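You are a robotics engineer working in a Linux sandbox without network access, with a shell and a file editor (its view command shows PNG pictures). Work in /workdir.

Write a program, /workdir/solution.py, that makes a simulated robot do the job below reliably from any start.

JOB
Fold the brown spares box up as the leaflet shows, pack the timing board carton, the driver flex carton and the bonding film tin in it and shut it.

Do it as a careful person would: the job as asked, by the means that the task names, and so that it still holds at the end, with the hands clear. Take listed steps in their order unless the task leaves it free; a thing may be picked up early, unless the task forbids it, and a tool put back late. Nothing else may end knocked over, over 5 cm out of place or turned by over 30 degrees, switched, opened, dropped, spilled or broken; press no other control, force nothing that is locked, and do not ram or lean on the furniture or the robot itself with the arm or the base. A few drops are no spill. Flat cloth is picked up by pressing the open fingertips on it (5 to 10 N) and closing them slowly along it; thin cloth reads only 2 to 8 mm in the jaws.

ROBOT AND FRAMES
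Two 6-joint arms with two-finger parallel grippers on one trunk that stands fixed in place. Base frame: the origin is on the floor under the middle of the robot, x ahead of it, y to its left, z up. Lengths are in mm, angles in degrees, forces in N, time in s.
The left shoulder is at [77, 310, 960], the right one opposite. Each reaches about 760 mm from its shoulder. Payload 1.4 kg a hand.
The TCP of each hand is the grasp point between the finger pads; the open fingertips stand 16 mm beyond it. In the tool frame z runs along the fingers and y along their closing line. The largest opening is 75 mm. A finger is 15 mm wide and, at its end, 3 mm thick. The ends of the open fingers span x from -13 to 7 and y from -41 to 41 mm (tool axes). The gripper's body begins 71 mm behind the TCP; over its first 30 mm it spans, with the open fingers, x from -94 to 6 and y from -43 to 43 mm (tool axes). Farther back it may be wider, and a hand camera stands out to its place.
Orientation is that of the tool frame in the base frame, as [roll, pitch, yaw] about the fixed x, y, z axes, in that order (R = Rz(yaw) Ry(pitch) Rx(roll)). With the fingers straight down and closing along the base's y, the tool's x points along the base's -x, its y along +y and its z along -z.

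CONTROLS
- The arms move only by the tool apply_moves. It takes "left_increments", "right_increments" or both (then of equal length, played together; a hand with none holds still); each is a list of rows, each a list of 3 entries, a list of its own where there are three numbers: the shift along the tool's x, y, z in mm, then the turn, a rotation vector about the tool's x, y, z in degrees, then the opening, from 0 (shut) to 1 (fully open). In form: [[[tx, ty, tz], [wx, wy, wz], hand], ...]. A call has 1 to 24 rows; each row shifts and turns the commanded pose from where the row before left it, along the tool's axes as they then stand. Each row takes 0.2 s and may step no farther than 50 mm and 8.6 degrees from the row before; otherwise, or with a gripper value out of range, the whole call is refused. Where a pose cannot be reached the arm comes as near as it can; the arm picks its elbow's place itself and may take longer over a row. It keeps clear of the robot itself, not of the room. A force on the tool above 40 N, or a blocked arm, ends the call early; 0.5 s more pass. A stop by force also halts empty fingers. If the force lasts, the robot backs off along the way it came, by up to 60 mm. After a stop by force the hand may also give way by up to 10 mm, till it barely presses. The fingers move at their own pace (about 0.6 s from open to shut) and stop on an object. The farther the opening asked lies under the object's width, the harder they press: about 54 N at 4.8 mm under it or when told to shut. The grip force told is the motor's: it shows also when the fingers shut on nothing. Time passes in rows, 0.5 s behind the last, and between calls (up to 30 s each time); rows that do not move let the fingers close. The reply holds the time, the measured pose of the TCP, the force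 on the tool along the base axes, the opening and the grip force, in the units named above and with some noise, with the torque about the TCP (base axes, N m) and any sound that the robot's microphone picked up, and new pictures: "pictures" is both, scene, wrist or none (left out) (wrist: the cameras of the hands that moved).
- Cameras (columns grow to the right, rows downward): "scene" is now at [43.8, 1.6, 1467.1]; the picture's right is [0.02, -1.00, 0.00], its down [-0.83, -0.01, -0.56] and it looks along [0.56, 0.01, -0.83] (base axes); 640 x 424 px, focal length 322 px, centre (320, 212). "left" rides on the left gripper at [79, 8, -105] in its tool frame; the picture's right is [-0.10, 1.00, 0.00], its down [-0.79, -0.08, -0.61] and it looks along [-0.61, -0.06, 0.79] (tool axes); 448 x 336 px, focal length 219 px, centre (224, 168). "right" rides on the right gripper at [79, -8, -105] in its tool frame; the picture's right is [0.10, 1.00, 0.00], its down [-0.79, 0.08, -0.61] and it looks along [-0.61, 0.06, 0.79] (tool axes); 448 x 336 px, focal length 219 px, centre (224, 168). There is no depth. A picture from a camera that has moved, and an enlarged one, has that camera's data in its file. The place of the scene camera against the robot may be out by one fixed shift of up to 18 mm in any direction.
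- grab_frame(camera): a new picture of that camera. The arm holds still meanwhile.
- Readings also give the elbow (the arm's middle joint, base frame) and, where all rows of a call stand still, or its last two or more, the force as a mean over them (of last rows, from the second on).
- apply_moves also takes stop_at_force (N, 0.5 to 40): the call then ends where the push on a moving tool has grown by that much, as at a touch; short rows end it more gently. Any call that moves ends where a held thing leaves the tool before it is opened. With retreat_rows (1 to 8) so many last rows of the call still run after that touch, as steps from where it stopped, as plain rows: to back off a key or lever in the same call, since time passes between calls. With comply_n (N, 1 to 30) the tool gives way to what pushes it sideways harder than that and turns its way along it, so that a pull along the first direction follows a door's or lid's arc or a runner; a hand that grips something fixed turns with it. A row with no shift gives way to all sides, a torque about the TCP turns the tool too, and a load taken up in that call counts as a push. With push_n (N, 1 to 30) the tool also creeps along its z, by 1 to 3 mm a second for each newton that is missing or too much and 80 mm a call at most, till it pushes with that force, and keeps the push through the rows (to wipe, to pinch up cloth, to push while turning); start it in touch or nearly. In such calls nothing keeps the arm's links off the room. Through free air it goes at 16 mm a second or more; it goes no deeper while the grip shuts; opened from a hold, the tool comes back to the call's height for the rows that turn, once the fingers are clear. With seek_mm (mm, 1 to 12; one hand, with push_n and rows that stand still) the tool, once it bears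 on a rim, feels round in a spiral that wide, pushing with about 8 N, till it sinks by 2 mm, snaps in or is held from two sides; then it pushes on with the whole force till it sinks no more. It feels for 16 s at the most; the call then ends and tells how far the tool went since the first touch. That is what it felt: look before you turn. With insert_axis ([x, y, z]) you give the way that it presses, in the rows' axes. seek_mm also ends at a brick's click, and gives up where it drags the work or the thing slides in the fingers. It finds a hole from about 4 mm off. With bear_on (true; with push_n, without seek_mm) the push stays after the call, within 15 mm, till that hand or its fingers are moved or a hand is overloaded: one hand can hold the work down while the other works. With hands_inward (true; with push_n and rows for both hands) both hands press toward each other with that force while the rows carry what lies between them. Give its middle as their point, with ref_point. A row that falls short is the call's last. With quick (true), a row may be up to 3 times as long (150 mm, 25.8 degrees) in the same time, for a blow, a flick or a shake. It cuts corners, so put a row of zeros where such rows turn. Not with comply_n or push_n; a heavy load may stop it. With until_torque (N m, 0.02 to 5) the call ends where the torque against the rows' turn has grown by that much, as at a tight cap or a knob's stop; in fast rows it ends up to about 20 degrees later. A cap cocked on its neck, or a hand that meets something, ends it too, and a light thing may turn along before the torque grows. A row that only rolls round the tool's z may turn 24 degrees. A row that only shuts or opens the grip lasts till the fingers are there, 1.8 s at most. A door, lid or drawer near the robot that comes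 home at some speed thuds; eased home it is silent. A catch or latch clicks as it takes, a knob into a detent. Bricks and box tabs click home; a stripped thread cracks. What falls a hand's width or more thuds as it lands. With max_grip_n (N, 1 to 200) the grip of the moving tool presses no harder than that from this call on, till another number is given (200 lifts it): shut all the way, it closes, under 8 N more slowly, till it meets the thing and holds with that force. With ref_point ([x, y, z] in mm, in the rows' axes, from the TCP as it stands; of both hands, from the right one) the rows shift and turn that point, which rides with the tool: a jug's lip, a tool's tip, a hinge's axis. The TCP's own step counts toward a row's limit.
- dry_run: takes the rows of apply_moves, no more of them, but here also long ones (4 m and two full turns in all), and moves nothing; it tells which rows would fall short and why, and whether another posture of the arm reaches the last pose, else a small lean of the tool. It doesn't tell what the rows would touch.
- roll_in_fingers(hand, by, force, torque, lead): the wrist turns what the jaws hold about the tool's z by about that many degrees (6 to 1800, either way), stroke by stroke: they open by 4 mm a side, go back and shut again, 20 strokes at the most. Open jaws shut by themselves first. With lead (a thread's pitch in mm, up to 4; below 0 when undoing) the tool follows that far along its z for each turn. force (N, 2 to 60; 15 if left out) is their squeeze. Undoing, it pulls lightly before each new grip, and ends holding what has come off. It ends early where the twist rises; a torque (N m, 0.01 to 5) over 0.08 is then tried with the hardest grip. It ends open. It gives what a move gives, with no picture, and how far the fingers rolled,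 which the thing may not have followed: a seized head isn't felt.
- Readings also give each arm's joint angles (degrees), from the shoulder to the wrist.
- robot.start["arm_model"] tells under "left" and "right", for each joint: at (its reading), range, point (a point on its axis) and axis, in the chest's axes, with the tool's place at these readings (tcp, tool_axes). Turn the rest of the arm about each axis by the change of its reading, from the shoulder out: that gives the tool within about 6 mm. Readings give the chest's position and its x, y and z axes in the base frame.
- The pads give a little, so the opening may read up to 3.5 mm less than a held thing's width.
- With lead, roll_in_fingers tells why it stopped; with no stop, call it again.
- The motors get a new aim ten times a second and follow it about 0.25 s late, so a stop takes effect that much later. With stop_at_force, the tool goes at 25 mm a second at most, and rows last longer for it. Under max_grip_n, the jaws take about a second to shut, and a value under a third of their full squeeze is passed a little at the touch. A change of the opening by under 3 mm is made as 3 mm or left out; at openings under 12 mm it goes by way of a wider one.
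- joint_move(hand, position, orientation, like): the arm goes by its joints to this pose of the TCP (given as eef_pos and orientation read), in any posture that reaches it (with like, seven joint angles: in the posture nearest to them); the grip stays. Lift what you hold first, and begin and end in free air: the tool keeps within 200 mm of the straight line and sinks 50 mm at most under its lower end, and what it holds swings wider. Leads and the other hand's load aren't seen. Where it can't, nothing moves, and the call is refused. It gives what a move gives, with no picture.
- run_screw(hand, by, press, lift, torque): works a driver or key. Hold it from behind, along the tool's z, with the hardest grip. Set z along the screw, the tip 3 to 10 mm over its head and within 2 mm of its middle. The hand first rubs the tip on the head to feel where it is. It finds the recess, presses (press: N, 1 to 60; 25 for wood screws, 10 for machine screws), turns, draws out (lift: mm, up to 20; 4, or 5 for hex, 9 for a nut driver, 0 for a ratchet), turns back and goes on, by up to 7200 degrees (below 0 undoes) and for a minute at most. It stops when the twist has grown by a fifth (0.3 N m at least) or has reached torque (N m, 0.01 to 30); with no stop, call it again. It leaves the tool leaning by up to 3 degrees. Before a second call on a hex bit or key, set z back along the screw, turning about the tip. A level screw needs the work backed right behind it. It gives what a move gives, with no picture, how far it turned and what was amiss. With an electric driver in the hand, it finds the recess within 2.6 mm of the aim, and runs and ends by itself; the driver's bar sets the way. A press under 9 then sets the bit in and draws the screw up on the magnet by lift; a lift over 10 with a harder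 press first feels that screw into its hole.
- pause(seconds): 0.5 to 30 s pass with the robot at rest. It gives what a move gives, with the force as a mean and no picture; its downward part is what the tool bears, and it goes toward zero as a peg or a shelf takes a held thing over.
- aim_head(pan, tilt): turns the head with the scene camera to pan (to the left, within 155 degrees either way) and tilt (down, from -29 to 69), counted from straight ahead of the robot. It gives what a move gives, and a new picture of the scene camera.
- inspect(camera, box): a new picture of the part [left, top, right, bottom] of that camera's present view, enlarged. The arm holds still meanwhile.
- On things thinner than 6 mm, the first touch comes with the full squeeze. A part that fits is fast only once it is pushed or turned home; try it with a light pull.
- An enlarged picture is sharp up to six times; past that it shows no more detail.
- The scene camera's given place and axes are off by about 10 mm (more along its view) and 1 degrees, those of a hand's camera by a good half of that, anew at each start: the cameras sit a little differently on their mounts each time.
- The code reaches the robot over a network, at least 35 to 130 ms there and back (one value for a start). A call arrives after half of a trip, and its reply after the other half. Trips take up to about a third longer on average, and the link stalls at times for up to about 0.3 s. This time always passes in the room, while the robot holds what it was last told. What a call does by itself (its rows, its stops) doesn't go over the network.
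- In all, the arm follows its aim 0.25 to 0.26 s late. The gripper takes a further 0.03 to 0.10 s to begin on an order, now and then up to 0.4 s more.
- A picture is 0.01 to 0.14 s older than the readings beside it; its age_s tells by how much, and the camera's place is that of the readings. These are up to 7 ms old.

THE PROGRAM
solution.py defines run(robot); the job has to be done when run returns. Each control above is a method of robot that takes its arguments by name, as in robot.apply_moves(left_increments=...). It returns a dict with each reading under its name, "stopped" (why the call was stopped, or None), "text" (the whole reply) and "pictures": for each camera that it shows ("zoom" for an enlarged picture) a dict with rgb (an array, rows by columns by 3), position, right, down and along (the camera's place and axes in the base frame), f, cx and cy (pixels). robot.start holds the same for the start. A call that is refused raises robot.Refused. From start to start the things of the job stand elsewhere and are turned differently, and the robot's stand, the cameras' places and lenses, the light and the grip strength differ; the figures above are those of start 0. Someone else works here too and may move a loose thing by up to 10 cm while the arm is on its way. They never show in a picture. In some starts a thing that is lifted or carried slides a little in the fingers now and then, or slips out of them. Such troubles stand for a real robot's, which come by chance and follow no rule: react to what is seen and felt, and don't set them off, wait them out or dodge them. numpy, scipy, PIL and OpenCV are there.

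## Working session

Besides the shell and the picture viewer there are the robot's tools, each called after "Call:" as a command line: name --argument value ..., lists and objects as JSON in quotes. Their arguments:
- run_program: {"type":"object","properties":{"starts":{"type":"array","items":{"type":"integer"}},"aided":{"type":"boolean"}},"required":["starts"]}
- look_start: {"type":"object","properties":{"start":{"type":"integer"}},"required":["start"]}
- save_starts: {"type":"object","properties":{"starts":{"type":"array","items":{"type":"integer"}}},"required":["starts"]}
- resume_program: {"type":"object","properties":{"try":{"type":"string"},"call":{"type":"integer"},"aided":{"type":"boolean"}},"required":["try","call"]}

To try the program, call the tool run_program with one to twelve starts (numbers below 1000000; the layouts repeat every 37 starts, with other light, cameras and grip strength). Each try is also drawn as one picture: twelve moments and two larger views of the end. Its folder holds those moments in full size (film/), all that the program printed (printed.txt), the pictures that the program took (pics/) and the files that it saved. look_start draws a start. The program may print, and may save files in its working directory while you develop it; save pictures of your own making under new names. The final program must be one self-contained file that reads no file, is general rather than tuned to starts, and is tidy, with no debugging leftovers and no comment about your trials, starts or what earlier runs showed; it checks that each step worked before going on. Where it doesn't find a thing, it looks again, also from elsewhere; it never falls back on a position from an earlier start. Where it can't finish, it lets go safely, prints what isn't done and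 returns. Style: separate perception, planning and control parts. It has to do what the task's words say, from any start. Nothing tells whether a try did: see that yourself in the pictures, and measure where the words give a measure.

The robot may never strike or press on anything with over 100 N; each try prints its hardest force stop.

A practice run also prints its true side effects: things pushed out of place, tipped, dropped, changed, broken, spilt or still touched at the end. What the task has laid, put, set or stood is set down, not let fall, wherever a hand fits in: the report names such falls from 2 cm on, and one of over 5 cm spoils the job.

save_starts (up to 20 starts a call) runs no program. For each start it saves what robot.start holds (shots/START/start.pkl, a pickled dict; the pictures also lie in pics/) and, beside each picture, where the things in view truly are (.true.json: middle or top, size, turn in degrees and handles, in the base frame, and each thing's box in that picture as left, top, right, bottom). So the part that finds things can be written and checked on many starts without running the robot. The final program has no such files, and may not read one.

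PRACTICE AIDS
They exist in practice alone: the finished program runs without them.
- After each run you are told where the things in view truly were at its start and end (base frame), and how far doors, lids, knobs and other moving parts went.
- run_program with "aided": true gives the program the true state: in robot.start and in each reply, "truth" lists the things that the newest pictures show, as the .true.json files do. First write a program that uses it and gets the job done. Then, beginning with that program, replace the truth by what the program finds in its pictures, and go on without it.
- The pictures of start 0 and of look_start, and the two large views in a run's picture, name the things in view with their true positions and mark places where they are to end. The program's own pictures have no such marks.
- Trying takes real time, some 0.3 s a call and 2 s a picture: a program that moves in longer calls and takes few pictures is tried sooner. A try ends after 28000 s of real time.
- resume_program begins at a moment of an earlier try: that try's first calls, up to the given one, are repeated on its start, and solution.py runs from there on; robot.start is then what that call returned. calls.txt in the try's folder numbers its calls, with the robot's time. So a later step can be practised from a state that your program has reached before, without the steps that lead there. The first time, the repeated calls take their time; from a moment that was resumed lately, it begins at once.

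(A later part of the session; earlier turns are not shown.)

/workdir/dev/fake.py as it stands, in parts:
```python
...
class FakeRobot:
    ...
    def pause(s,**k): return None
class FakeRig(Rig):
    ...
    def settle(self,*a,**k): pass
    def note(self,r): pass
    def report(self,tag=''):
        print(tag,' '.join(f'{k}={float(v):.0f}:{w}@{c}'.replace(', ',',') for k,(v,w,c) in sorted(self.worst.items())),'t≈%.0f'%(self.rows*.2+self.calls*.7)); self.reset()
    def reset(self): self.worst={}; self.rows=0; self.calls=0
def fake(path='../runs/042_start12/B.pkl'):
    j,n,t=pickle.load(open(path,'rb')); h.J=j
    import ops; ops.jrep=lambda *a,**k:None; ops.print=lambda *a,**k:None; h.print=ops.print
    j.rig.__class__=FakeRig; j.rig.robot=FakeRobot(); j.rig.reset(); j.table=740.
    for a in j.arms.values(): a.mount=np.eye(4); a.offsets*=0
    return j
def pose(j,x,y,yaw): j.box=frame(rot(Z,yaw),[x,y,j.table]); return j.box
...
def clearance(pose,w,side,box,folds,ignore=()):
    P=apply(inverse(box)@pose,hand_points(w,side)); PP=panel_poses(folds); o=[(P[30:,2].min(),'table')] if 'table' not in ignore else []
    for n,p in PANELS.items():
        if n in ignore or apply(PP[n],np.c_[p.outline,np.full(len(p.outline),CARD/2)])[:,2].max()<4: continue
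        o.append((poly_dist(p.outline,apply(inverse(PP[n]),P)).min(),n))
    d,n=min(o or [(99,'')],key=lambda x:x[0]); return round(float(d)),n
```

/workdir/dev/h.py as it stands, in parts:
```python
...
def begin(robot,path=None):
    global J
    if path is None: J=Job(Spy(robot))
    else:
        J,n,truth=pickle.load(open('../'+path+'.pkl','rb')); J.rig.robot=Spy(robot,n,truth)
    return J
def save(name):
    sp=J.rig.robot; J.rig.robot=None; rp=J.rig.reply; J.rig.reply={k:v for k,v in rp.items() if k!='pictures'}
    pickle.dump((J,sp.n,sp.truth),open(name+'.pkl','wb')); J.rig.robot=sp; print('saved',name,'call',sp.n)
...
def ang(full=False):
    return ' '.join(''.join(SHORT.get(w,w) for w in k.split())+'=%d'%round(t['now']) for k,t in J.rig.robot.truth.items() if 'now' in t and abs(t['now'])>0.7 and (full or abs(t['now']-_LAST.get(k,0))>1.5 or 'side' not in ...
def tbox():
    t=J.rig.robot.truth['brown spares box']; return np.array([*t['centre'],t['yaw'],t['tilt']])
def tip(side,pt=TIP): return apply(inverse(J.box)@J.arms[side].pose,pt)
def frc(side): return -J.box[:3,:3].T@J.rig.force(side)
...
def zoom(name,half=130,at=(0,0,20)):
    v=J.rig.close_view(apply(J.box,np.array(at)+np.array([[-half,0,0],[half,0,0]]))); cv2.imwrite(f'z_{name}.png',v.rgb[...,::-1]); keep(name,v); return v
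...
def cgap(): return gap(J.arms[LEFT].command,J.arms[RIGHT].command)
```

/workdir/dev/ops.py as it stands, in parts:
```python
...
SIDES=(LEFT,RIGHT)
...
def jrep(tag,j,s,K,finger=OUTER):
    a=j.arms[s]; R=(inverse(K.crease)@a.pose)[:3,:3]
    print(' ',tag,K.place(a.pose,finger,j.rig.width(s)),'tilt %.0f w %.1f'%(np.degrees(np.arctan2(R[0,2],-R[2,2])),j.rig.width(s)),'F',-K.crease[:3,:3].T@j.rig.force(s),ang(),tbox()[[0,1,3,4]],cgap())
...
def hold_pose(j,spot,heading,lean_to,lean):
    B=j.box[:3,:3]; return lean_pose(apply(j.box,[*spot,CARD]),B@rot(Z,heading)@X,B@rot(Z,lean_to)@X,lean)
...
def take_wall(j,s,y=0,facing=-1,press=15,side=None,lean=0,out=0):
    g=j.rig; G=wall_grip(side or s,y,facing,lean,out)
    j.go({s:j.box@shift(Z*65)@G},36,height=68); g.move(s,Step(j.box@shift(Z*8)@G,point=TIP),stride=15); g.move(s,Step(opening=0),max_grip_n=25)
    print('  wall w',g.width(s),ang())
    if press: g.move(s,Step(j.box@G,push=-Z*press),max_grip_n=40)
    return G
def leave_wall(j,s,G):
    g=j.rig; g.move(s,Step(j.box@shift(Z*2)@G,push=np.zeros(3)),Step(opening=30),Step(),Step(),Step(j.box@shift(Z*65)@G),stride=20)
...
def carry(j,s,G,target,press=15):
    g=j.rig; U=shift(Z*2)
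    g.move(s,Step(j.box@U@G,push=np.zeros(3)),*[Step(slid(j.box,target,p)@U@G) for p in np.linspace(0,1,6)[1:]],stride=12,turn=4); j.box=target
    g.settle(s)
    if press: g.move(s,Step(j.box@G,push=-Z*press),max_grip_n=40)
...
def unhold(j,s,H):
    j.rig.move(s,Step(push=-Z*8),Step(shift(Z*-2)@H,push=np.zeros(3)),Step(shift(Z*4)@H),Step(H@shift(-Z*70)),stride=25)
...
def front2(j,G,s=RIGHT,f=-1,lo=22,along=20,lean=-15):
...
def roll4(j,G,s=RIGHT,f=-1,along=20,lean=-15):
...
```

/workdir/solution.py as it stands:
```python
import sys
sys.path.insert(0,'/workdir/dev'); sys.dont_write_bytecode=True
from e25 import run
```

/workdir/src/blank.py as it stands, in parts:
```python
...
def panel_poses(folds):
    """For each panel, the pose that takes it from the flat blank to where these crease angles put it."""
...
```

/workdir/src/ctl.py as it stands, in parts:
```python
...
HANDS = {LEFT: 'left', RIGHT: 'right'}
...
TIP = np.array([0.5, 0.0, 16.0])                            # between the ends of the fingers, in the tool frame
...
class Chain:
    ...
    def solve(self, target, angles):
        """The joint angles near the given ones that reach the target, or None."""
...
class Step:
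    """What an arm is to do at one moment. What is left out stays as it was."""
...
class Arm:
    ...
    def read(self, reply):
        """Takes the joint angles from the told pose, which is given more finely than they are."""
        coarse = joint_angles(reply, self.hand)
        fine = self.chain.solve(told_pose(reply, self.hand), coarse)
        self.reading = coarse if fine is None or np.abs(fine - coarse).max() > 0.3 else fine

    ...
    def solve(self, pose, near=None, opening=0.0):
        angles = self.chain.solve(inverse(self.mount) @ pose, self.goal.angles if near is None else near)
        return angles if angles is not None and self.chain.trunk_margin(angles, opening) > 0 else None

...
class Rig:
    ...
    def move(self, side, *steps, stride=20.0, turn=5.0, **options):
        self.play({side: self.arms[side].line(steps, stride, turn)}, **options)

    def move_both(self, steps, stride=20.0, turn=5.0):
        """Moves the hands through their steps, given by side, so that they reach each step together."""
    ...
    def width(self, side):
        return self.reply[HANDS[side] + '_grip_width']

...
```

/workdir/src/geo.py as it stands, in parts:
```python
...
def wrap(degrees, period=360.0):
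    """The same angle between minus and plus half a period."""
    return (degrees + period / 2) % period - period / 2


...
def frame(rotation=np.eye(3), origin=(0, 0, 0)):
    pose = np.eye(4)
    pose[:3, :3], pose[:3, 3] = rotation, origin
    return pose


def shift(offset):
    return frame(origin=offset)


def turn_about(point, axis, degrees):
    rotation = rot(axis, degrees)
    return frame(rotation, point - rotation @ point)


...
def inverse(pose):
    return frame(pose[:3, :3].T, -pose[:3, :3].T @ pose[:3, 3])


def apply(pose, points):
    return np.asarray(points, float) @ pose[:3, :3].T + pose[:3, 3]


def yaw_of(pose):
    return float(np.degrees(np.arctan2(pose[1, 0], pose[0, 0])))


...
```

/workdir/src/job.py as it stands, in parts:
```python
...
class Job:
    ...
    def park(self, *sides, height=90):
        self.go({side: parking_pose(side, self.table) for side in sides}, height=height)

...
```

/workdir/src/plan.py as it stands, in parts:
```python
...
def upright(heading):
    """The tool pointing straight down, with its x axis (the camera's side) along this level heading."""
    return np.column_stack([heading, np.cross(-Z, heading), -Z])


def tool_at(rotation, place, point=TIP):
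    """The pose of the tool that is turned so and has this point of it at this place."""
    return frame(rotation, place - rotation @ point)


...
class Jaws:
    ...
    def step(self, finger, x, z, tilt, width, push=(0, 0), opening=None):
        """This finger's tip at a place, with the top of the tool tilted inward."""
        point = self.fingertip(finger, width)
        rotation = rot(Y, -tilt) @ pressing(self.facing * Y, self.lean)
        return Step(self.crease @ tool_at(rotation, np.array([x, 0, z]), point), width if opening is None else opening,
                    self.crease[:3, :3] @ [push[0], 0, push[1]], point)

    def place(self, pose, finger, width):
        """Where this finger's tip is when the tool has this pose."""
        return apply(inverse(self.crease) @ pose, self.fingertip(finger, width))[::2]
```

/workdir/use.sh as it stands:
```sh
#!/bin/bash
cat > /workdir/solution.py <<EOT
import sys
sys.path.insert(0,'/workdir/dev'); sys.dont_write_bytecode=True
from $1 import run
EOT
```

Call:
resume_program --try "052_start12" --call 204 --aided true

```text
start 12: the program ran to its end; ended at 415 s after 20 calls; force stops 0; side effects: spares left side is still touched; picture: runs/055_start12/film.png
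truly, at the start (base frame, mm): brown spares box middle [407.0, 56.0, 741.0], turned -94.0 degrees; timing board carton middle [461.0, 271.0, 749.0], turned -92.0 degrees; brown spares box inside top [408.0, 56.0, 743.0], turned -94.0 degrees; driver flex carton middle [341.0, -255.0, 749.0], turned -70.0 degrees; bonding film tin middle [511.0, -257.0, 749.0], turned -98.0 degrees; brown spares box front wall middle [315.0, 63.0, 741.0], turned to -0.0 degrees (shut 90.0, open 0.0); brown spares box wall top middle [289.0, 65.0, 741.0], turned to -0.0 degrees (shut 90.0, open 0.0); brown spares box inner wall middle [264.0, 66.0, 741.0], turned to 0.0 degrees (shut 90.0, open 0.0); brown spares box left front ear middle [321.0, 172.0, 741.0], turned to -0.0 degrees (shut 90.0, open 0.0); brown spares box left side middle [415.0, 165.0, 741.0], turned to 0.0 degrees (shut 90.0, open 0.0); brown spares box right front ear middle [304.0, -46.0, 741.0], turned to -0.0 degrees (shut 90.0, open 0.0); brown spares box right side middle [398.0, -53.0, 741.0], turned to 0.0 degrees (shut 90.0, open 0.0); brown spares box back wall middle [498.0, 49.0, 741.0], turned to -0.0 degrees (shut 90.0, open 0.0); brown spares box left back ear middle [506.0, 158.0, 741.0], turned to 0.0 degrees (shut 90.0, open 0.0); brown spares box right back ear middle [489.0, -60.0, 741.0], turned to 0.0 degrees (shut 90.0, open 0.0); brown spares box lid middle [584.0, 43.0, 741.0], turned to 0.0 degrees (shut 90.0, open 0.0)
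truly, at the end (base frame, mm): brown spares box middle [437.0, -9.0, 741.0], turned -50.0 degrees; timing board carton middle [461.0, 271.0, 749.0], turned -92.0 degrees; brown spares box inside top [439.0, -8.0, 743.0], turned -50.0 degrees; driver flex carton middle [341.0, -255.0, 749.0], turned -70.0 degrees; bonding film tin middle [511.0, -257.0, 749.0], turned -98.0 degrees; brown spares box left side middle [382.0, 57.0, 764.0], turned to 92.0 degrees (shut 90.0, open 0.0); brown spares box left front ear middle [350.0, -8.0, 763.0], turned to 88.6 degrees (shut 90.0, open 0.0); brown spares box back wall middle [508.0, 50.0, 742.0], turned to 0.2 degrees (shut 90.0, open 0.0); brown spares box inner wall middle [379.0, -58.0, 792.0], turned to 63.4 degrees (shut 90.0, open 0.0); brown spares box front wall middle [373.0, -63.0, 759.0], turned to 51.6 degrees (shut 90.0, open 0.0); brown spares box wall top middle [363.0, -71.0, 780.0], turned to 42.3 degrees (shut 90.0, open 0.0); brown spares box right back ear middle [534.0, -11.0, 765.0], turned to 73.6 degrees (shut 90.0, open 0.0); brown spares box right front ear middle [423.0, -98.0, 765.0], turned to 85.6 degrees (shut 90.0, open 0.0); brown spares box right side middle [493.0, -76.0, 764.0], turned to 87.9 degrees (shut 90.0, open 0.0); brown spares box left lid wing middle [513.0, 183.0, 742.0], turned to 0.7 degrees (shut 90.0, open 0.0); brown spares box lid middle [574.0, 105.0, 742.0], turned to -0.2 degrees (shut 90.0, open 0.0)
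truly, parts that move: brown spares box front wall turns from 90 (shut) to 0 (open) degrees: -0 at the start, -0 to 90.7 on the way, 51.6 at the end; brown spares box wall top turns from 90 (shut) to 0 (open) degrees: -0 at the start, -0 to 78.4 on the way, 42.3 at the end; brown spares box inner wall turns from 90 (shut) to 0 (open) degrees: 0 at the start, 0 to 110.4 on the way, 63.4 at the end; brown spares box left front ear turns from 90 (shut) to 0 (open) degrees: -0 at the start, -0 to 90.1 on the way, 88.6 at the end; brown spares box left side turns from 90 (shut) to 0 (open) degrees: 0 at the start, 0 to 92 on the way, 92 at the end; brown spares box right front ear turns from 90 (shut) to 0 (open) degrees: -0 at the start, -0 to 94.5 on the way, 85.6 at the end; brown spares box right side turns from 90 (shut) to 0 (open) degrees: 0 at the start, 0 to 88.4 on the way, 87.9 at the end; brown spares box back wall turns from 90 (shut) to 0 (open) degrees: -0 at the start, -0 to 0.3 on the way, 0.2 at the end
  follow [449.9  -7.9] -51.7 [439.  -6. 741. -49.   0.]
  r open [-11.4  80.9] tilt -8 w 54.3 F [-0.1 -0.4 -1.5] f=91 top=8 inner=6 Lfear=90 Lside=92 Rfear=90 Rside=85 Lbear=74 Rbear=74 Llidwing=1 [439.  -6. -49.   0.] (73, (1, 4))
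  r up [-25.2  80.3] tilt -7 w 54.0 F [-3.5  0.5  0. ] f=91 top=23 inner=12 Llidwing=1 [439.  -6. -49.   0.] (41, (1, 4))
  r 45 [-40.2  66.6] tilt -4 w 54.0 F [-4.5  0.3 -2.3] f=91 top=52 inner=12 Rfear=93 Llidwing=1 [439.  -6. -49.   0.] (33, (1, 5))
  r 80 [-45.9  49.2] tilt -8 w 54.3 F [-1.9  0.3 -5.3] f=90 top=67 inner=24 Llidwing=1 [439.  -6. -49.   0.] (49, (1, 5))
  r 90 [-46.2  47.3] tilt -17 w 54.6 F [ 1.2  1.9 -4.2] f=90 top=69 inner=27 Llidwing=1 [439.  -6. -49.   0.] (77, (1, 5))
  r close [-43.1  43.5] tilt -16 w 39.3 F [ 0.3  0.7 -4.9] f=90 top=72 inner=32 Rside=87 Llidwing=1 [439.  -7. -49.   0.] (70, (1, 5))
  r down [-27.3  25.7] tilt -15 w 24.6 F [-1.1 -0.3 -5.7] f=88 top=78 inner=70 Rfear=89 Llidwing=1 [439.  -8. -49.   0.] (69, (5, 5))
  r down2 [-25.2  22.9] tilt -9 w 21.9 F [-2.5  1.1 -2.2] f=88 top=78 inner=76 Llidwing=1 [438.  -8. -49.   0.] (55, (1, 5))
saved rolled call 212
  15 [-18.   21.9] tilt -1 w 14.4 F [-2.2 -1.6  1.5] f=89 top=76 inner=94 Llidwing=1 [438.  -8. -49.   0.] (32, (1, 5))
  30 [-13.  22.] tilt 0 w 9.0 F [-4.1  0.7  1.4] f=90 top=70 inner=110 [438.  -8. -50.   0.] (32, (1, 5))
  hard [-12.6  22.2] tilt 0 w 8.4 F [-2.7 -1.8  0. ] f=90 top=70 inner=110 [438.  -8. -50.   0.] (32, (1, 5))
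  slide 30 [-12.9  21.3] tilt 0 w 8.7 F [  1.   -1.5 -13.1] f=90 top=70 inner=110 [438.  -8. -50.   0.] (45, (1, 5))
  slide 20 [-13.9  21.3] tilt -0 w 9.0 F [ -0.1  -2.4 -20.3] f=90 top=70 inner=110 [438.  -8. -50.   0.] (47, (5, 5))
  slide 14 [-13.9  18. ] tilt -0 w 9.3 F [ -0.8  -0.  -17.8] f=90 top=71 inner=109 [438.  -8. -50.   0.] (46, (5, 5))
  slide 10 [-13.4  17.1] tilt -0 w 9.0 F [ -1.   -1.6 -16.6] f=90 top=72 inner=108 Rside=88 [438.  -8. -50.   0.] (47, (5, 5))
  slide 7 [-12.7  10. ] tilt -0 w 9.3 F [ -0.8  -0.2 -10.2] f=90 top=72 inner=108 [438.  -9. -50.   0.] (48, (1, 5))
f=52 top=42 inner=63 Lfear=89 Lside=92 Rfear=86 Rside=88 Lbear=74 Rbear=74
saved tray call 224
```

View /workdir/runs/055_start12/z_hard.png

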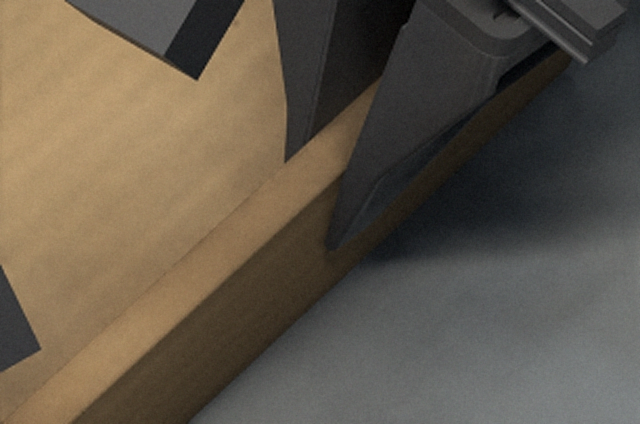

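```bash
cd /workdir; ls pics tmp | head -60; ls old | head -30
```

```text
pics:

tmp:
a.png
b.png
leaf.png
m.png
rect.png
s00.png
s01.png
s02.png
s03.png
s04.png
s05.png
s06.png
s07.png
s08.png
s09.png
s10.png
s11.png
s12.png
s13.png
s14.png
s15.png
s16.png
s17.png
s18.png
s19.png
stops.pkl
e1.py
e2.py
e3.py
e4.py
e5.py
e6.py
e7.py
e8.py
kin.py
mot.py
t1.py
t2.py
t3.py
t4.py
t5.py
t6.py
vis.py
```

View /workdir/tmp/leaf.png

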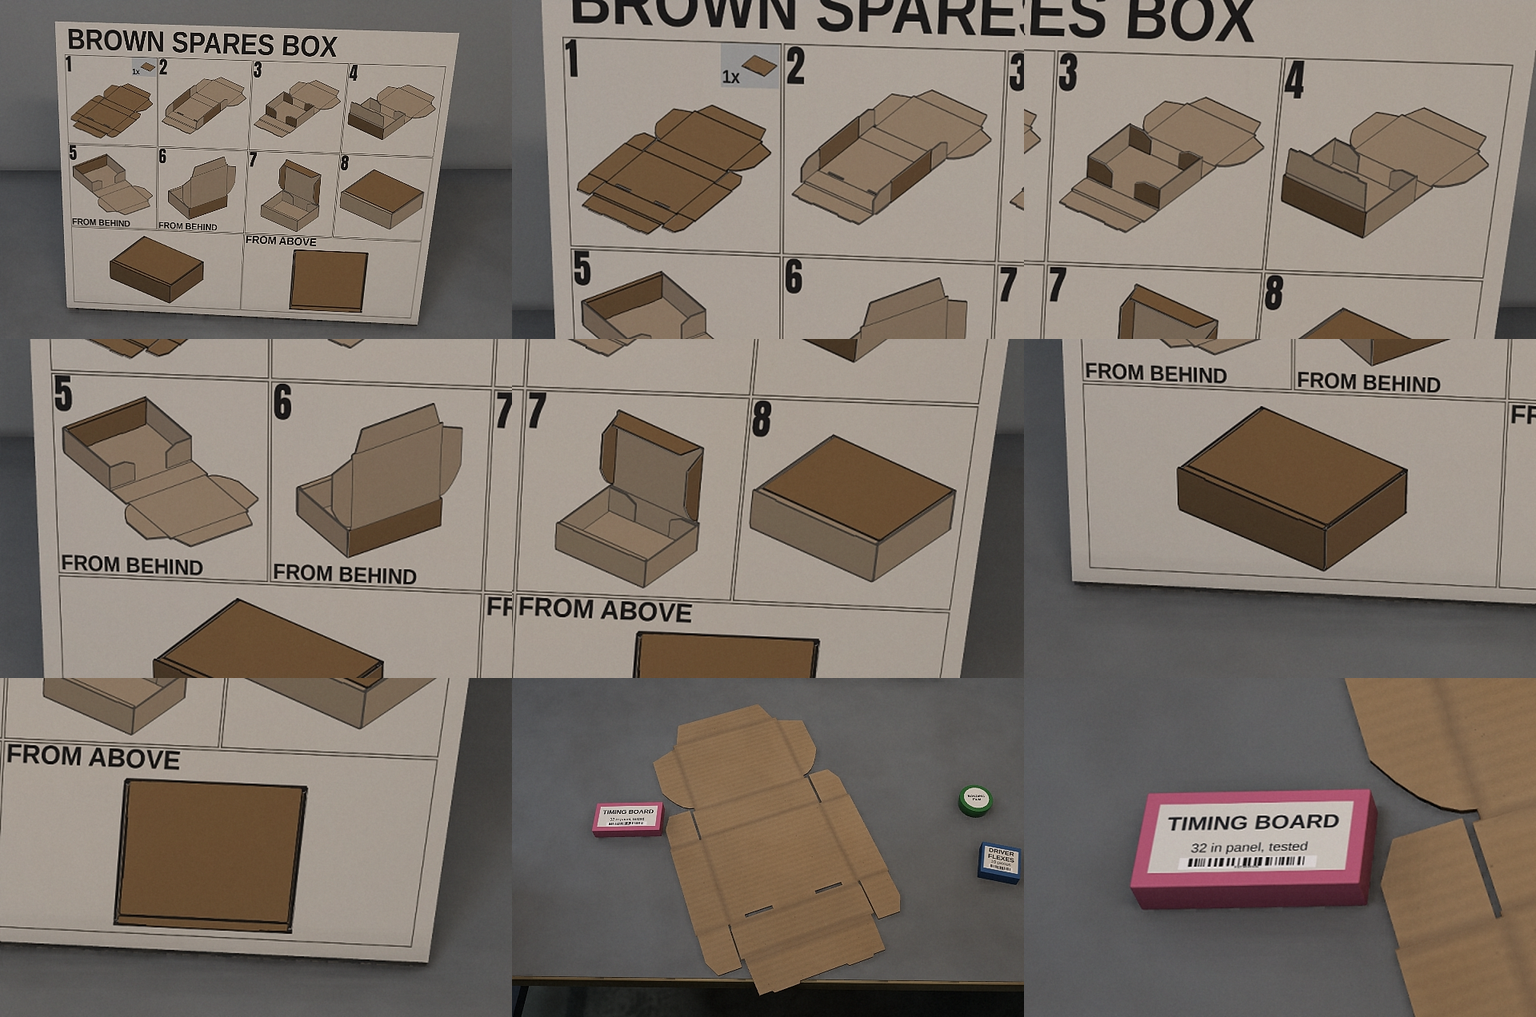

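```bash
cd /workdir; cat >> dev/ops.py <<'EOF'
def top_press(j,h,x=55,lean=30,y=-65.3): return shift(Z*46)@hold_pose(j,(h*x,y),270,90-90*h,lean)
EOF
cat > dev/e26.py <<'EOF'
from ops import *
def go(j):
    g=j.rig; G=j.G; F=j.F; s=RIGHT; R=lambda t:jrep(t,j,s,F,INNER)
    g.move(s,F.step(0,-8,24,0,0,(-2,0)),stride=5,max_grip_n=15); R('15')
    g.move(s,Step(),Step(),max_grip_n=40); R('40')
    g.move(s,F.step(0,-6,22,0,0,(0,-5)),max_grip_n=12); 
    leave_wall(j,LEFT,G); R('left off')
    x,z=F.place(j.arms[s].pose,0,0); H=top_press(j,LEFT,y=-69-x)
    g.move(LEFT,Step(H@shift(-Z*25),0),stride=15); g.move(LEFT,Step(H@shift(-Z*8),point=TIP)); g.settle(LEFT); R('above'); zoom('above',100,(0,-60,20))
    g.move(LEFT,Step(shift(-Z*2)@H),stride=3)
    for p in (5,10,15,20,26):
        g.move(LEFT,Step(push=-Z*p),Step()); R('press %d'%p); print(tip(LEFT),frc(LEFT))
    zoom('pressed',100,(0,-60,20))
    g.move(s,F.step(0,-6,22,0,0),F.step(0,-6,22,0,30),Step(),Step()); R('opened')
    unhold(j,LEFT,H); R('unpressed')
    g.move(s,F.step(0,-6,70,0,30)); j.park(RIGHT,LEFT); zoom('tray'); print(ang(True))
def run(robot):
    j=begin(robot,'055_start12/rolled'); go(j); save('tray')
EOF
cat > dev/t18.py <<'EOF'
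from fake import *
from ops import *
import ops,e26; ops.zoom=e26.zoom=e26.jrep=lambda *a,**k:0
j=fake(); g=j.rig; pose(j,362,0,-90); j.park(*SIDES); g.reset()
j.G=G=take_wall(j,LEFT,10,-1,0); carry(j,LEFT,G,frame(rot(Z,-50),[414,-9,740]),0)
F=front2(j,G); roll4(j,G); g.report(); e26.go(j); g.report()
EOF
cd dev; python3 t18.py | tail -1; cd ..; ./use.sh e26
```

```text
 elbowl=94:0@3 elbowr=88:0@15 gap=17:(5,5)@3 jointl=17:3@15 jointr=17:3@15 strain=-17:l@11 trunk=-23:l@11 t≈28
```

```bash
cd /workdir; sed -i 's/H=top_press(j,LEFT,y=-69-x)/H=top_press(j,LEFT,62,22,y=-69-x)/; s/Step(push=-Z\*p),Step()/Step(push=p*(H[:3,2]-Z)\/2),Step()/' dev/e26.py; cd dev; python3 t18.py | tail -1
```

```text
 elbowl=94:0@3 elbowr=88:0@15 gap=16:(3,5)@6 jointl=17:3@15 jointr=17:3@15 strain=-7:l@11 trunk=17:l@11 t≈28
```

Call:
resume_program --try "055_start12" --call 212 --aided true

```text
start 12: the program ran to its end; ended at 426 s after 20 calls; force stops 0; side effects: none; picture: runs/056_start12/film.png
truly, at the start (base frame, mm): brown spares box middle [407.0, 56.0, 741.0], turned -94.0 degrees; timing board carton middle [461.0, 271.0, 749.0], turned -92.0 degrees; brown spares box inside top [408.0, 56.0, 743.0], turned -94.0 degrees; driver flex carton middle [341.0, -255.0, 749.0], turned -70.0 degrees; bonding film tin middle [511.0, -257.0, 749.0], turned -98.0 degrees; brown spares box front wall middle [315.0, 63.0, 741.0], turned to -0.0 degrees (shut 90.0, open 0.0); brown spares box wall top middle [289.0, 65.0, 741.0], turned to -0.0 degrees (shut 90.0, open 0.0); brown spares box inner wall middle [264.0, 66.0, 741.0], turned to 0.0 degrees (shut 90.0, open 0.0); brown spares box left front ear middle [321.0, 172.0, 741.0], turned to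 -0.0 degrees (shut 90.0, open 0.0); brown spares box left side middle [415.0, 165.0, 741.0], turned to 0.0 degrees (shut 90.0, open 0.0); brown spares box right front ear middle [304.0, -46.0, 741.0], turned to -0.0 degrees (shut 90.0, open 0.0); brown spares box right side middle [398.0, -53.0, 741.0], turned to 0.0 degrees (shut 90.0, open 0.0); brown spares box back wall middle [498.0, 49.0, 741.0], turned to -0.0 degrees (shut 90.0, open 0.0); brown spares box left back ear middle [506.0, 158.0, 741.0], turned to 0.0 degrees (shut 90.0, open 0.0); brown spares box right back ear middle [489.0, -60.0, 741.0], turned to 0.0 degrees (shut 90.0, open 0.0); brown spares box lid middle [584.0, 43.0, 741.0], turned to 0.0 degrees (shut 90.0, open 0.0)
truly, at the end (base frame, mm): brown spares box middle [439.0, -10.0, 742.0], turned -50.0 degrees; timing board carton middle [461.0, 271.0, 749.0], turned -92.0 degrees; brown spares box inside top [440.0, -9.0, 743.0], turned -50.0 degrees; driver flex carton middle [341.0, -255.0, 749.0], turned -70.0 degrees; bonding film tin middle [511.0, -257.0, 749.0], turned -98.0 degrees; brown spares box left lid wing middle [515.0, 182.0, 742.0], turned to 0.7 degrees (shut 90.0, open 0.0); brown spares box left side middle [384.0, 57.0, 764.0], turned to 90.8 degrees (shut 90.0, open 0.0)
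truly, parts that move: brown spares box front wall turns from 90 (shut) to 0 (open) degrees: -0 at the start, -0 to 90.7 on the way, 89.4 at the end; brown spares box wall top turns from 90 (shut) to 0 (open) degrees: -0 at the start, -0 to 87.9 on the way, 87.9 at the end; brown spares box inner wall turns from 90 (shut) to 0 (open) degrees: 0 at the start, 0 to 111.2 on the way, 91.2 at the end; brown spares box left front ear turns from 90 (shut) to 0 (open) degrees: -0 at the start, -0 to 90.1 on the way, 89.6 at the end; brown spares box left side turns from 90 (shut) to 0 (open) degrees: 0 at the start, 0 to 92 on the way, 90.8 at the end; brown spares box right front ear turns from 90 (shut) to 0 (open) degrees: -0 at the start, -0 to 94.5 on the way, 89.6 at the end; brown spares box right side turns from 90 (shut) to 0 (open) degrees: 0 at the start, 0 to 89.1 on the way, 89.1 at the end; brown spares box back wall turns from 90 (shut) to 0 (open) degrees: -0 at the start, -0.5 to 0.3 on the way, -0.1 at the end
  15 [-17.7  20.8] tilt -1 w 14.4 F [-2.9 -0.5  0.3] f=89 top=76 inner=94 Lfear=90 Lside=92 Rfear=90 Rside=88 Lbear=74 Rbear=74 Llidwing=1 [438.  -8. -49.   0.] (32, (1, 5))
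  40 [-12.8  21.1] tilt -0 w 9.0 F [-2.5  0.3  0.6] f=90 top=69 inner=111 [438.  -8. -50.   0.] (32, (1, 5))
  left off [-12.6  21.3] tilt -0 w 8.7 F [ 2.  -0.5 -5.9] f=90 top=69 inner=111 [438.  -8. -50.   0.] (42, (5, 5))
  above [-12.5  21.3] tilt -0 w 8.7 F [ 2.3 -0.9 -6.8] f=90 top=69 inner=111 [438.  -9. -50.   0.] (29, (4, 5))
  press 5 [-12.4  21.3] tilt -0 w 8.7 F [ 1.8 -0.9 -6.6] f=90 top=69 inner=111 [438.  -9. -50.   0.] (31, (3, 5))
[-62.  -60.   48.6] [ 3.  -0.2 -7.3]
  press 10 [-12.3  21.2] tilt -0 w 8.7 F [ 2.6 -1.8 -6.4] f=90 top=69 inner=111 [438.  -9. -50.   0.] (35, (1, 5))
[-60.7 -60.3  49.5] [  3.3   0.2 -12.3]
  press 15 [-12.3  21.2] tilt -0 w 8.7 F [ 1.8 -1.  -5.9] f=90 top=69 inner=111 [438.  -9. -50.   1.] (31, (1, 5))
[-60.  -60.4  50. ] [  5.1   0.7 -17.7]
  press 20 [-12.1  21.1] tilt -0 w 8.7 F [ 1.5 -1.5 -7.8] f=90 top=69 inner=111 [438.  -9. -50.   1.] (29, (1, 5))
[-59.6 -59.7  50.6] [  5.2  -0.2 -23.7]
  press 26 [-12.   21.1] tilt -0 w 8.7 F [ 1.4 -2.  -6.9] f=90 top=70 inner=110 [439.  -9. -50.   1.] (30, (1, 5))
[-61.6 -61.2  46.7] [  5.1  -0.5 -26.2]
  !! 228  ['heard: click, click']
  opened [-19.9  20.8] tilt -0 w 29.7 F [ 0.6 -0.2 -0.9] f=90 top=88 inner=92 [439.  -9. -50.   0.] (26, (1, 5))
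  unpressed [-19.8  20.7] tilt -0 w 29.7 F [-0.3  0.1 -0.6] f=89 top=88 inner=91 [439. -10. -50.   0.] (37, (4, 5))
f=89 top=88 inner=91 Lfear=90 Lside=91 Rfear=90 Rside=89 Lbear=74 Rbear=74
saved tray call 232
```

```bash
cd /workdir
cat >> dev/ops.py <<'EOF'
def lid_split(e): return {'back':min(e*.88,90),'lid':e-min(e*.88,90)}
def lid_finger(j,s,e,push=(0,0),off=0,out=0,k=.25,lean=40,y=180):
    P=j.box@panel_poses(lid_split(e))['lid']
    R=j.box[:3,:3]@rot(X,k*e)@rot(Y,s*lean)@upright(-Y)
    c=max(0,cos((1-k)*e)); depth=14*c/np.tan(np.radians(lean))+6.5-2.5*c
    return Step(tool_at(R,apply(P,[s*(105+out),y,-depth-off])),0,P[:3,:3]@[-s*push[0],0,push[1]],TIP)
def raise_lid(j,G,s=RIGHT,top=145):
    g=j.rig; h=-s; L=lambda *a,**k:lid_finger(j,s,*a,**k); up=shift(Z*27)
    rp=lambda t:print(' ',t,tip(s),frc(s),ang(),tbox(),cgap())
    def raised(st): st.pose=up@st.pose; return st
    j.go({s:shift(Z*50)@L(0,out=32).pose},0,height=65)
    g.move_both({h:[Step(up@j.box@G,push=np.zeros(3))],s:[raised(L(0,out=32))]},stride=10); g.settle(s,h,within=2); rp('lifted')
    g.move(s,raised(L(0,(2,0))),stride=8); rp('under'); zoom('under',at=(60,170,20))
    g.move_both({h:[Step(j.box@shift(Z*3)@G),Step(j.box@G,push=-20*Z)],s:[L(11,(2.5,1.5)),L(14,(2.5,2.5))]},stride=5); rp('down')
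    g.move(s,*[L(e,(2.5*max(0,1-e/80),2.5)) for e in range(20,61,10)],stride=12); rp('60')
    g.move(s,*[L(e,(0,2.5)) for e in range(70,101,10)],stride=12); rp('100'); zoom('100',at=(0,70,100))
    g.move(s,*[L(e,(0,3)) for e in np.linspace(110,top,5)],stride=10); rp('top')
    g.move(s,*[L(e) for e in np.linspace(top,65,9)[1:]],L(65,out=45),stride=15); rp('off')
UP={'back':52,'lid':38}
def wing_step(j,s,phi,opening=0,out=0,push=0,lid=UP,lean=25,r=26,y=208):
    flat=tool_at(np.column_stack([s*X,np.cross(-Y,s*X),-Y])@rot(Y,-lean),np.array([s*(82+r),y+out,CARD/2]))
    P=j.box@panel_poses({**lid,('wing',s):phi})['wing',s]
    return Step(P@flat,opening,P[:3,2]*push,TIP)
def wing(j,s,rest,top=160,hold=12):
    g=j.rig; W=lambda *a,**k:wing_step(j,s,*a,**k); rp=lambda t:print(' ',t,'w',g.width(s),frc(s),ang(),tbox(),cgap())
    j.go({s:W(0,out=45,lid=rest).pose},60,height=215)
    g.move(s,W(0,60,lid=rest),stride=12); g.move(s,W(0,14,lid=rest),max_grip_n=25); g.move(s,Step(opening=0)); rp('pinched'); zoom('pinch%d'%s,at=(0,100,100))
    g.move(s,W(0),*[W(p) for p in np.linspace(0,top,23)[1:]],turn=7.5); rp('top'); zoom('wing%d'%s,at=(0,100,100))
    g.note(g.robot.pause(seconds=hold))
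    g.move(s,*[W(p) for p in np.linspace(top,92,10)[1:]],W(92,lid=rest),turn=7.5)
    g.move(s,W(92,20,lid=rest),Step(),W(92,20,out=45,lid=rest),stride=12); rp('off')
def flap_step(j,s,phi,lid,opening=0,out=0,x=0,facing=1,lean=0,r=17):
    flat=tool_at(np.column_stack([facing*X,np.cross(-Y,facing*X),-Y])@rot(Y,-lean),np.array([x,241.8+r+out,CARD/2]))
    return Step(j.box@panel_poses({**lid,'flap':phi})['flap']@flat,opening,np.zeros(3),TIP)
EOF
cat > dev/t19.py <<'EOF'
from fake import *
from ops import *
import ops; ops.zoom=lambda *a,**k:0
rest={'back':47,'lid':28}
for x in (340,370,400):
  try:
    j=fake(); g=j.rig; pose(j,x,0,-90); j.park(*SIDES); g.reset()
    G=take_wall(j,LEFT,10,-1,0); raise_lid(j,G); g.report('%d raise'%x)
    for e in (0,30,60,90,120,145): print(e,clearance(lid_finger(j,1,e).pose,0,1,j.box,{**lid_split(e),('side',1):90},[('wing',1),'table']),end=' ')
    print()
    wing(j,RIGHT,rest); g.report('wing')
  except Trouble as e: print(x,e)
for p in (0,40,90,130,150,160): print(p,clearance(wing_step(j,1,p).pose,2.7,1,j.box,{**UP,('wing',1):p},[('wing',1)]),end=' ')
print(); a=j.arms[RIGHT]
for x,y,yaw in ((370,0,-90),(420,0,-90),(420,0,-65),(420,0,-115)):
  pose(j,x,y,yaw)
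  for f in (1,-1):
    for lean in (0,30,-30):
      o=[];q=a.chain.zero
      for t in range(0,100,5):
        q=a.solve(flap_step(j,1,t,UP,facing=f,lean=lean).pose,q)
        if q is None or min((q-a.chain.low).min(),(a.chain.high-q).min())<3: break
      print((f,lean,t-5),end=' ')
  print(x,yaw)
print(a.chain.low,a.chain.high)
EOF
cd dev; python3 t19.py
```

```text
340 raise elbowl=94:0@0 elbowr=51:0@3 gap=108:(1,4)@8 jointl=17:3@0 jointr=17:3@3 strain=-5:l@6 trunk=28:r@9 t≈26
0 (61, ('back ear', 1)) 30 (25, 'lid') 60 (22, 'lid') 90 (20, 'lid') 120 (19, 'lid') 145 (19, 'lid') 
340 the right hand cannot reach [ 479. -114.  923.]
370 the right hand cannot reach [ 550. -147.  782.]
400 the right hand cannot reach [ 580. -147.  782.]
0 (10, 'lid') 40 (10, 'lid') 90 (1, 'flap') 130 (0, 'flap') 150 (-1, 'flap') 160 (-1, 'flap') 
(1, 0, -5) (1, 30, 85) (1, -30, -5) (-1, 0, -5) (-1, 30, -5) (-1, -30, -5) 370 -90
(1, 0, -5) (1, 30, -5) (1, -30, -5) (-1, 0, -5) (-1, 30, -5) (-1, -30, 85) 420 -90
(1, 0, -5) (1, 30, -5) (1, -30, -5) (-1, 0, -5) (-1, 30, -5) (-1, -30, -5) 420 -65
(1, 0, -5) (1, 30, 90) (1, -30, -5) (-1, 0, -5) (-1, 30, -5) (-1, -30, -5) 420 -115
[-148.  -88.    2.  -88.    2. -118.] [173. 118. 175.  88. 178. 118.]
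```

```bash
cd /workdir; python3 - <<'EOF'
s=open('dev/ops.py').read()
s=s.replace("lean=25,r=26,y=208):\n    flat=tool_at(np.column_stack([s*X,np.cross(-Y,s*X),-Y])@rot(Y,-lean)","lean=25,r=26,y=208,facing=1):\n    flat=tool_at(np.column_stack([facing*s*X,np.cross(-Y,facing*s*X),-Y])@rot(Y,-lean)")
open('dev/ops.py','w').write(s)
EOF
cat > dev/t20.py <<'EOF'
from fake import *
from ops import *
j=fake(); g=j.rig
def run(a,f,ts,m=4):
    q=a.chain.zero; last=-1
    for t in ts:
        q=a.solve(f(t),q)
        if q is None or min((q-a.chain.low).min(),(a.chain.high-q).min(),q[2]-30)<m: break
        last=t
    return last
FW={'back':60,'lid':45}
for x,y,yaw in ((320,0,-90),(350,0,-90),(330,-40,-60),(330,-70,-45),(360,-80,-30),(380,-90,0)):
  pose(j,x,y,yaw); print((x,y,yaw))
  for w in SIDES:
    o=[]
    for s in SIDES:
      for f,lean in ((1,25),(1,10),(-1,0),(-1,-10)):
        a=j.arms[s]
        if run(a,lambda t:wing_step(j,w,0,out=t,facing=f,lean=lean,lid={'back':47,'lid':44}).pose,(0,30))<30: continue
        o.append(f"{HANDS[s][0]}{f},{lean}:{run(a,lambda t:wing_step(j,w,t,facing=f,lean=lean,lid=FW).pose,range(0,171,10))}")
    print('  wing',w,*o)
  o=[]
  for s in SIDES:
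    for f in (1,-1):
      for lean in (0,20,-20):
        a=j.arms[s]
        if run(a,lambda t:flap_step(j,s,0,UP,out=t,facing=f,lean=lean).pose,(0,25))<25: continue
        o.append(f"{HANDS[s][0]}{f},{lean}:{run(a,lambda t:flap_step(j,s,t,UP,facing=f,lean=lean).pose,range(0,131,10))}")
  print('  flap',*o)
  print('  raise',[run(j.arms[s],lambda e:lid_finger(j,s,max(e,0),out=32*(e<0)).pose,range(-10,171,10)) for s in SIDES])
EOF
cd dev; time python3 t20.py
```

```text
(320, 0, -90)
  wing -1 l1,25:150 l1,10:160 l-1,0:-1 l-1,-10:0
  wing 1 r1,25:150 r1,10:160 r-1,0:-1 r-1,-10:0
  flap l-1,20:80 r1,20:80
  raise [170, 170]
(350, 0, -90)
  wing -1 l1,25:150 l1,10:160 l-1,0:-1 l-1,-10:0
  wing 1 r1,25:150 r1,10:160 r-1,0:-1 r-1,-10:0
  flap l-1,20:80 r1,20:80
  raise [170, 170]
(330, -40, -60)
  wing -1 l1,25:110 l1,10:120
  wing 1 r1,25:170 r1,10:170 r-1,0:30 r-1,-10:30
  flap l-1,20:90
  raise [130, -1]
(330, -70, -45)
  wing -1 l1,25:90 l1,10:100 r1,10:170 r-1,0:40 r-1,-10:40
  wing 1 r1,10:170 r-1,0:40
  flap l-1,20:80
  raise [130, -1]
(360, -80, -30)
  wing -1 l1,25:70 l1,10:80 r1,25:170 r1,10:170 r-1,0:20 r-1,-10:20
  wing 1
  flap l-1,20:50 r1,-20:80 r-1,20:80
  raise [130, -1]
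(380, -90, 0)
  wing -1 l1,25:20 l1,10:30 r1,25:140 r1,10:150
  wing 1
  flap l-1,20:10 r-1,20:80
  raise [-1, -1]
real	0m4.731s
user	0m4.543s
sys	0m0.097s
```

```bash
cd /workdir; cat > dev/t20.py <<'EOF'
from fake import *
from ops import *
j=fake(); g=j.rig; a=j.arms[LEFT]
def span(a,f,ts,t0,m=4):
    q0=a.solve(f(t0),a.chain.zero); r=[]
    for seq in ([t for t in ts if t<=t0][::-1],[t for t in ts if t>=t0]):
        q=q0; last=None
        for t in seq:
            q=None if q is None else a.solve(f(t),q)
            if q is None or min((q-a.chain.low).min(),(a.chain.high-q).min(),q[2]-30)<m: break
            last=t
        r.append(last)
    return '%s..%s'%tuple(r) if r[0] is not None else '-'
E=lambda e:{'back':e}
for x,y,yaw in ((400,-110,0),(400,-160,0),(400,-130,15),(430,-130,15),(430,-130,30),(460,-100,30),(460,-100,45)):
  pose(j,x,y,yaw); print((x,y,yaw))
  for w in SIDES:
    print('  wing',w,*[f"e{e},{f},{lean}:"+span(a,lambda t:wing_step(j,w,t,facing=f,lean=lean,lid=E(e),out=35*(t<=0)).pose,range(-10,171,10),80) for e in (47,60) for f,lean in ((-1,0),(-1,-10))])
  for f,lean in ((1,0),(1,20),(1,-20),(-1,0),(-1,20),(-1,-20)):
    print('  flap',f,lean,'raise',span(a,lambda e:flap_step(j,LEFT,0,E(e),facing=f,lean=lean).pose,range(10,121,5),50),'swing',span(a,lambda t:flap_step(j,LEFT,t,E(max(47-t/2,12)),facing=f,lean=lean).pose,range(0,171,5),20),end=';' if lean!=-20 else '\n')
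EOF
cd dev; time python3 t20.py
```

```text
(400, -110, 0)
  wing -1 e47,-1,0:30..170 e47,-1,-10:20..170 e60,-1,0:20..170 e60,-1,-10:10..170
  wing 1 e47,-1,0:-10..140 e47,-1,-10:60..150 e60,-1,0:50..140 e60,-1,-10:-
  flap 1 0 raise - swing -;  flap 1 20 raise - swing -;  flap 1 -20 raise - swing -
  flap -1 0 raise 10..80 swing 0..110;  flap -1 20 raise 10..90 swing 0..130;  flap -1 -20 raise 30..55 swing 0..80
(400, -160, 0)
  wing -1 e47,-1,0:20..170 e47,-1,-10:10..170 e60,-1,0:20..170 e60,-1,-10:10..170
  wing 1 e47,-1,0:-10..150 e47,-1,-10:70..150 e60,-1,0:80..150 e60,-1,-10:-
  flap 1 0 raise - swing -;  flap 1 20 raise - swing -;  flap 1 -20 raise - swing -
  flap -1 0 raise 10..75 swing 0..100;  flap -1 20 raise 10..85 swing 0..120;  flap -1 -20 raise 20..55 swing 0..70
(400, -130, 15)
  wing -1 e47,-1,0:0..170 e47,-1,-10:-10..170 e60,-1,0:-10..170 e60,-1,-10:-10..170
  wing 1 e47,-1,0:-10..160 e47,-1,-10:-10..170 e60,-1,0:-10..160 e60,-1,-10:-10..170
  flap 1 0 raise - swing -;  flap 1 20 raise - swing -;  flap 1 -20 raise 35..90 swing -
  flap -1 0 raise 10..80 swing 0..105;  flap -1 20 raise 25..90 swing 0..115;  flap -1 -20 raise 10..70 swing 0..95
(430, -130, 15)
  wing -1 e47,-1,0:0..170 e47,-1,-10:-10..170 e60,-1,0:0..170 e60,-1,-10:-10..170
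  wing 1 e47,-1,0:-10..160 e47,-1,-10:-10..170 e60,-1,0:-10..160 e60,-1,-10:80..170
  flap 1 0 raise - swing -;  flap 1 20 raise - swing -;  flap 1 -20 raise - swing -
  flap -1 0 raise 10..80 swing 0..105;  flap -1 20 raise 20..85 swing 0..115;  flap -1 -20 raise 10..70 swing 0..90
(430, -130, 30)
  wing -1 e47,-1,0:-10..170 e47,-1,-10:-10..170 e60,-1,0:-10..170 e60,-1,-10:-10..170
  wing 1 e47,-1,0:-10..170 e47,-1,-10:-10..170 e60,-1,0:-10..170 e60,-1,-10:-10..170
  flap 1 0 raise 35..85 swing 0..105;  flap 1 20 raise - swing -;  flap 1 -20 raise 35..85 swing 0..110
  flap -1 0 raise 30..80 swing 0..105;  flap -1 20 raise 35..85 swing 0..110;  flap -1 -20 raise 15..80 swing 0..100
(460, -100, 30)
  wing -1 e47,-1,0:-10..170 e47,-1,-10:-10..170 e60,-1,0:-10..170 e60,-1,-10:-10..170
  wing 1 e47,-1,0:-10..170 e47,-1,-10:-10..170 e60,-1,0:-10..170 e60,-1,-10:-10..170
  flap 1 0 raise 30..85 swing 0..110;  flap 1 20 raise - swing -;  flap 1 -20 raise 35..90 swing 0..115
  flap -1 0 raise 20..80 swing 0..105;  flap -1 20 raise 30..85 swing 0..110;  flap -1 -20 raise 10..75 swing 0..95
(460, -100, 45)
  wing -1 e47,-1,0:-10..170 e47,-1,-10:-10..170 e60,-1,0:-10..170 e60,-1,-10:-10..170
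  wing 1 e47,-1,0:-10..170 e47,-1,-10:-10..170 e60,-1,0:-10..170 e60,-1,-10:-10..170
  flap 1 0 raise 35..85 swing 0..105;  flap 1 20 raise 35..85 swing 0..105;  flap 1 -20 raise 40..80 swing 0..105
  flap -1 0 raise 35..85 swing 0..105;  flap -1 20 raise 35..85 swing 0..105;  flap -1 -20 raise 25..80 swing 0..105
real	0m5.777s
user	0m4.873s
sys	0m0.306s
```

```bash
cd /workdir; cat > dev/lid.py <<'EOF'
from ops import *
def front_grip(x=0): return tool_at(upright(-X),np.array([x,-65.6,9.]))
def take_front(j,s=RIGHT):
    g=j.rig; G=front_grip()
    j.go({s:j.box@shift(Z*58)@G},40,height=66); g.move(s,Step(j.box@G,point=TIP),stride=15); g.move(s,Step(opening=0),max_grip_n=40); print('  front w',g.width(s))
    return G
def carry2(j,s,G,target):
    g=j.rig; U=shift(Z*2); b=j.box
    def at(p): return frame(rot(Z,yaw_of(b)+wrap(yaw_of(target)-yaw_of(b))*p),b[:3,3]+(target[:3,3]-b[:3,3])*min(1,p*1.6))
    g.move(s,Step(j.box@U@G,push=np.zeros(3)),*[Step(at(p)@U@G) for p in np.linspace(0,1,9)[1:]],stride=14,turn=5); j.box=target; g.settle(s)
def tilted(box,t): return box@turn_about(np.array([0,-70.35,0]),X,t)
def flap_at(box,e,phi=0,opening=0,out=0,push=0,lag=0,facing=-1,lean=10,r=17,lid=0):
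    flat=tool_at(rot(X,-lag)@np.column_stack([facing*X,np.cross(-Y,facing*X),-Y])@rot(Y,-lean),np.array([0,241.8+r+out,CARD/2]))
    P=box@panel_poses({'back':e,'lid':lid,'flap':phi})['flap']
    return Step(P@flat,opening,P[:3,2]*push,TIP)
def held(j,G,n=15,inset=0): return Step(j.box@G,push=-Z*n,point=apply(inverse(G),G[:3,3]+[0,inset,-16]))
def step6(j,G,s=LEFT,t0=30):
    g=j.rig; h=-s; rp=lambda t:print(' ',t,'w',g.width(s),frc(s),frc(h),ang(),tbox(),cgap()); T=tilted(j.box,t0)
    g.move(h,*[Step(tilted(j.box,t)@shift(Z*1)@G) for t in (10,20,t0)]); 
    j.go({s:flap_at(T,0,out=45).pose},60,height=100); rp('tilted'); 
    g.move(s,flap_at(T,0,opening=60),stride=12); g.move(s,Step(opening=0),max_grip_n=25); rp('pinched'); zoom('p6',200,at=(0,100,60))
    ts=np.linspace(t0,0,5)
    g.move_both({h:[Step(tilted(j.box,t)@G,push=-Z*(t0-t)/4) for t in ts]+[held(j,G,15,25)],s:[flap_at(tilted(j.box,t),(t0-t)*1.5,opening=14,push=1) for t in ts]+[Step()]}); rp('level')
    g.move(s,*[flap_at(j.box,e,opening=14,push=1.5,lag=max(0,e-78)) for e in np.linspace(50,95,10)]); rp('upright'); zoom('up6',200,at=(0,70,100))
    g.move(s,*[flap_at(j.box,e,opening=14,lag=max(0,e-78)) for e in np.linspace(90,48,7)],flap_at(j.box,48,opening=40,out=45)); rp('off')
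def wing_at(box,w,e,phi=0,opening=0,out=0,push=0,lean=-10,r=26,y=210):
    flat=tool_at(np.column_stack([-w*X,np.cross(-Y,-w*X),-Y])@rot(Y,-lean),np.array([w*(82+r),y+out,CARD/2]))
    P=box@panel_poses({'back':e,('wing',w):phi})['wing',w]
    return Step(P@flat,opening,P[:3,2]*push,TIP)
def wing2(j,w,e=48,top=160,hold=10,s=LEFT,far=85):
    g=j.rig; W=lambda *a,**k:wing_at(j.box,w,e,*a,**k); rp=lambda t:print(' ',t,'w',g.width(s),frc(s),ang(),tbox(),cgap())
    g.move(s,W(0,50,out=far),stride=25,turn=7.5); g.move(s,W(0,50),stride=15); g.move(s,Step(opening=0),max_grip_n=25); rp('pinched')
    g.move(s,*[W(p) for p in np.linspace(0,top,23)[1:]],turn=7.5); rp('top'); zoom('wing%d'%w,200,at=(0,150,100))
    if hold: g.note(g.robot.pause(seconds=hold))
    g.move(s,*[W(p) for p in np.linspace(top,90,11)[1:]],turn=7.5)
    g.move(s,W(90,18),Step(),W(90,18,out=far),stride=18); rp('off')
def flap2(j,e=48,top=108,s=LEFT):
    g=j.rig; rp=lambda t:print(' ',t,'w',g.width(s),frc(s),ang(),tbox(),cgap()); A=lambda p,**k:flap_at(j.box,max(e-p/2,12),p,**k)
    g.move(s,A(0,opening=50,out=45),stride=25,turn=7.5); g.move(s,A(0,opening=50),stride=15); g.move(s,Step(opening=0),max_grip_n=25); rp('pinched')
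    g.move(s,*[A(p) for p in np.linspace(0,top,16)[1:]],turn=7.5); rp('top'); zoom('flap',200,at=(0,150,50))
    g.move(s,*[flap_at(j.box,12+(e-17)*k,top+(52-top)*k) for k in np.linspace(0,1,8)[1:]])
    g.move(s,flap_at(j.box,e-5,52,20),Step(),flap_at(j.box,e-5,52,20,out=40),stride=12); rp('off')
def lidwork(j,C,sv=lambda n:0):
    g=j.rig; G=j.G=take_front(j); carry2(j,RIGHT,G,C); print(tbox()); step6(j,G); sv('six')
    wing2(j,RIGHT); wing2(j,LEFT); sv('wings'); flap2(j); sv('seven')
EOF
cat > dev/t21.py <<'EOF'
from fake import *
import lid; from lid import *
lid.zoom=lid.print=lambda *a,**k:0
for C in ((440,-115,25),(440,-115,30),(455,-100,28)):
  try:
    j=fake(); g=j.rig; pose(j,414,-9,-50); j.park(*SIDES); g.reset()
    lidwork(j,frame(rot(Z,C[2]),[*C[:2],740]),g.report)
  except Trouble as e: print(C,e,g.calls)
EOF
cd dev; python3 t21.py
```

```text
six elbowl=45:0@9 elbowr=52:0@4 gap=39:(3,1)@9 jointl=16:3@9 jointr=17:3@0 strain=-5:r@8 trunk=94:l@6 t≈32
(440, -115, 25) the left hand cannot reach [266.  -4. 858.] 7
six elbowl=47:0@9 elbowr=41:0@4 gap=36:(3,0)@9 jointl=15:2@5 jointr=11:3@4 strain=-5:r@8 trunk=87:l@6 t≈33
(440, -115, 30) the left hand cannot reach [257. -20. 858.] 7
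six elbowl=46:0@9 elbowr=30:0@4 gap=39:(3,1)@9 jointl=17:3@9 jointr=6:3@4 strain=-5:r@8 trunk=95:l@6 t≈32
(455, -100, 28) the left hand cannot reach [275.   1. 858.] 7
```

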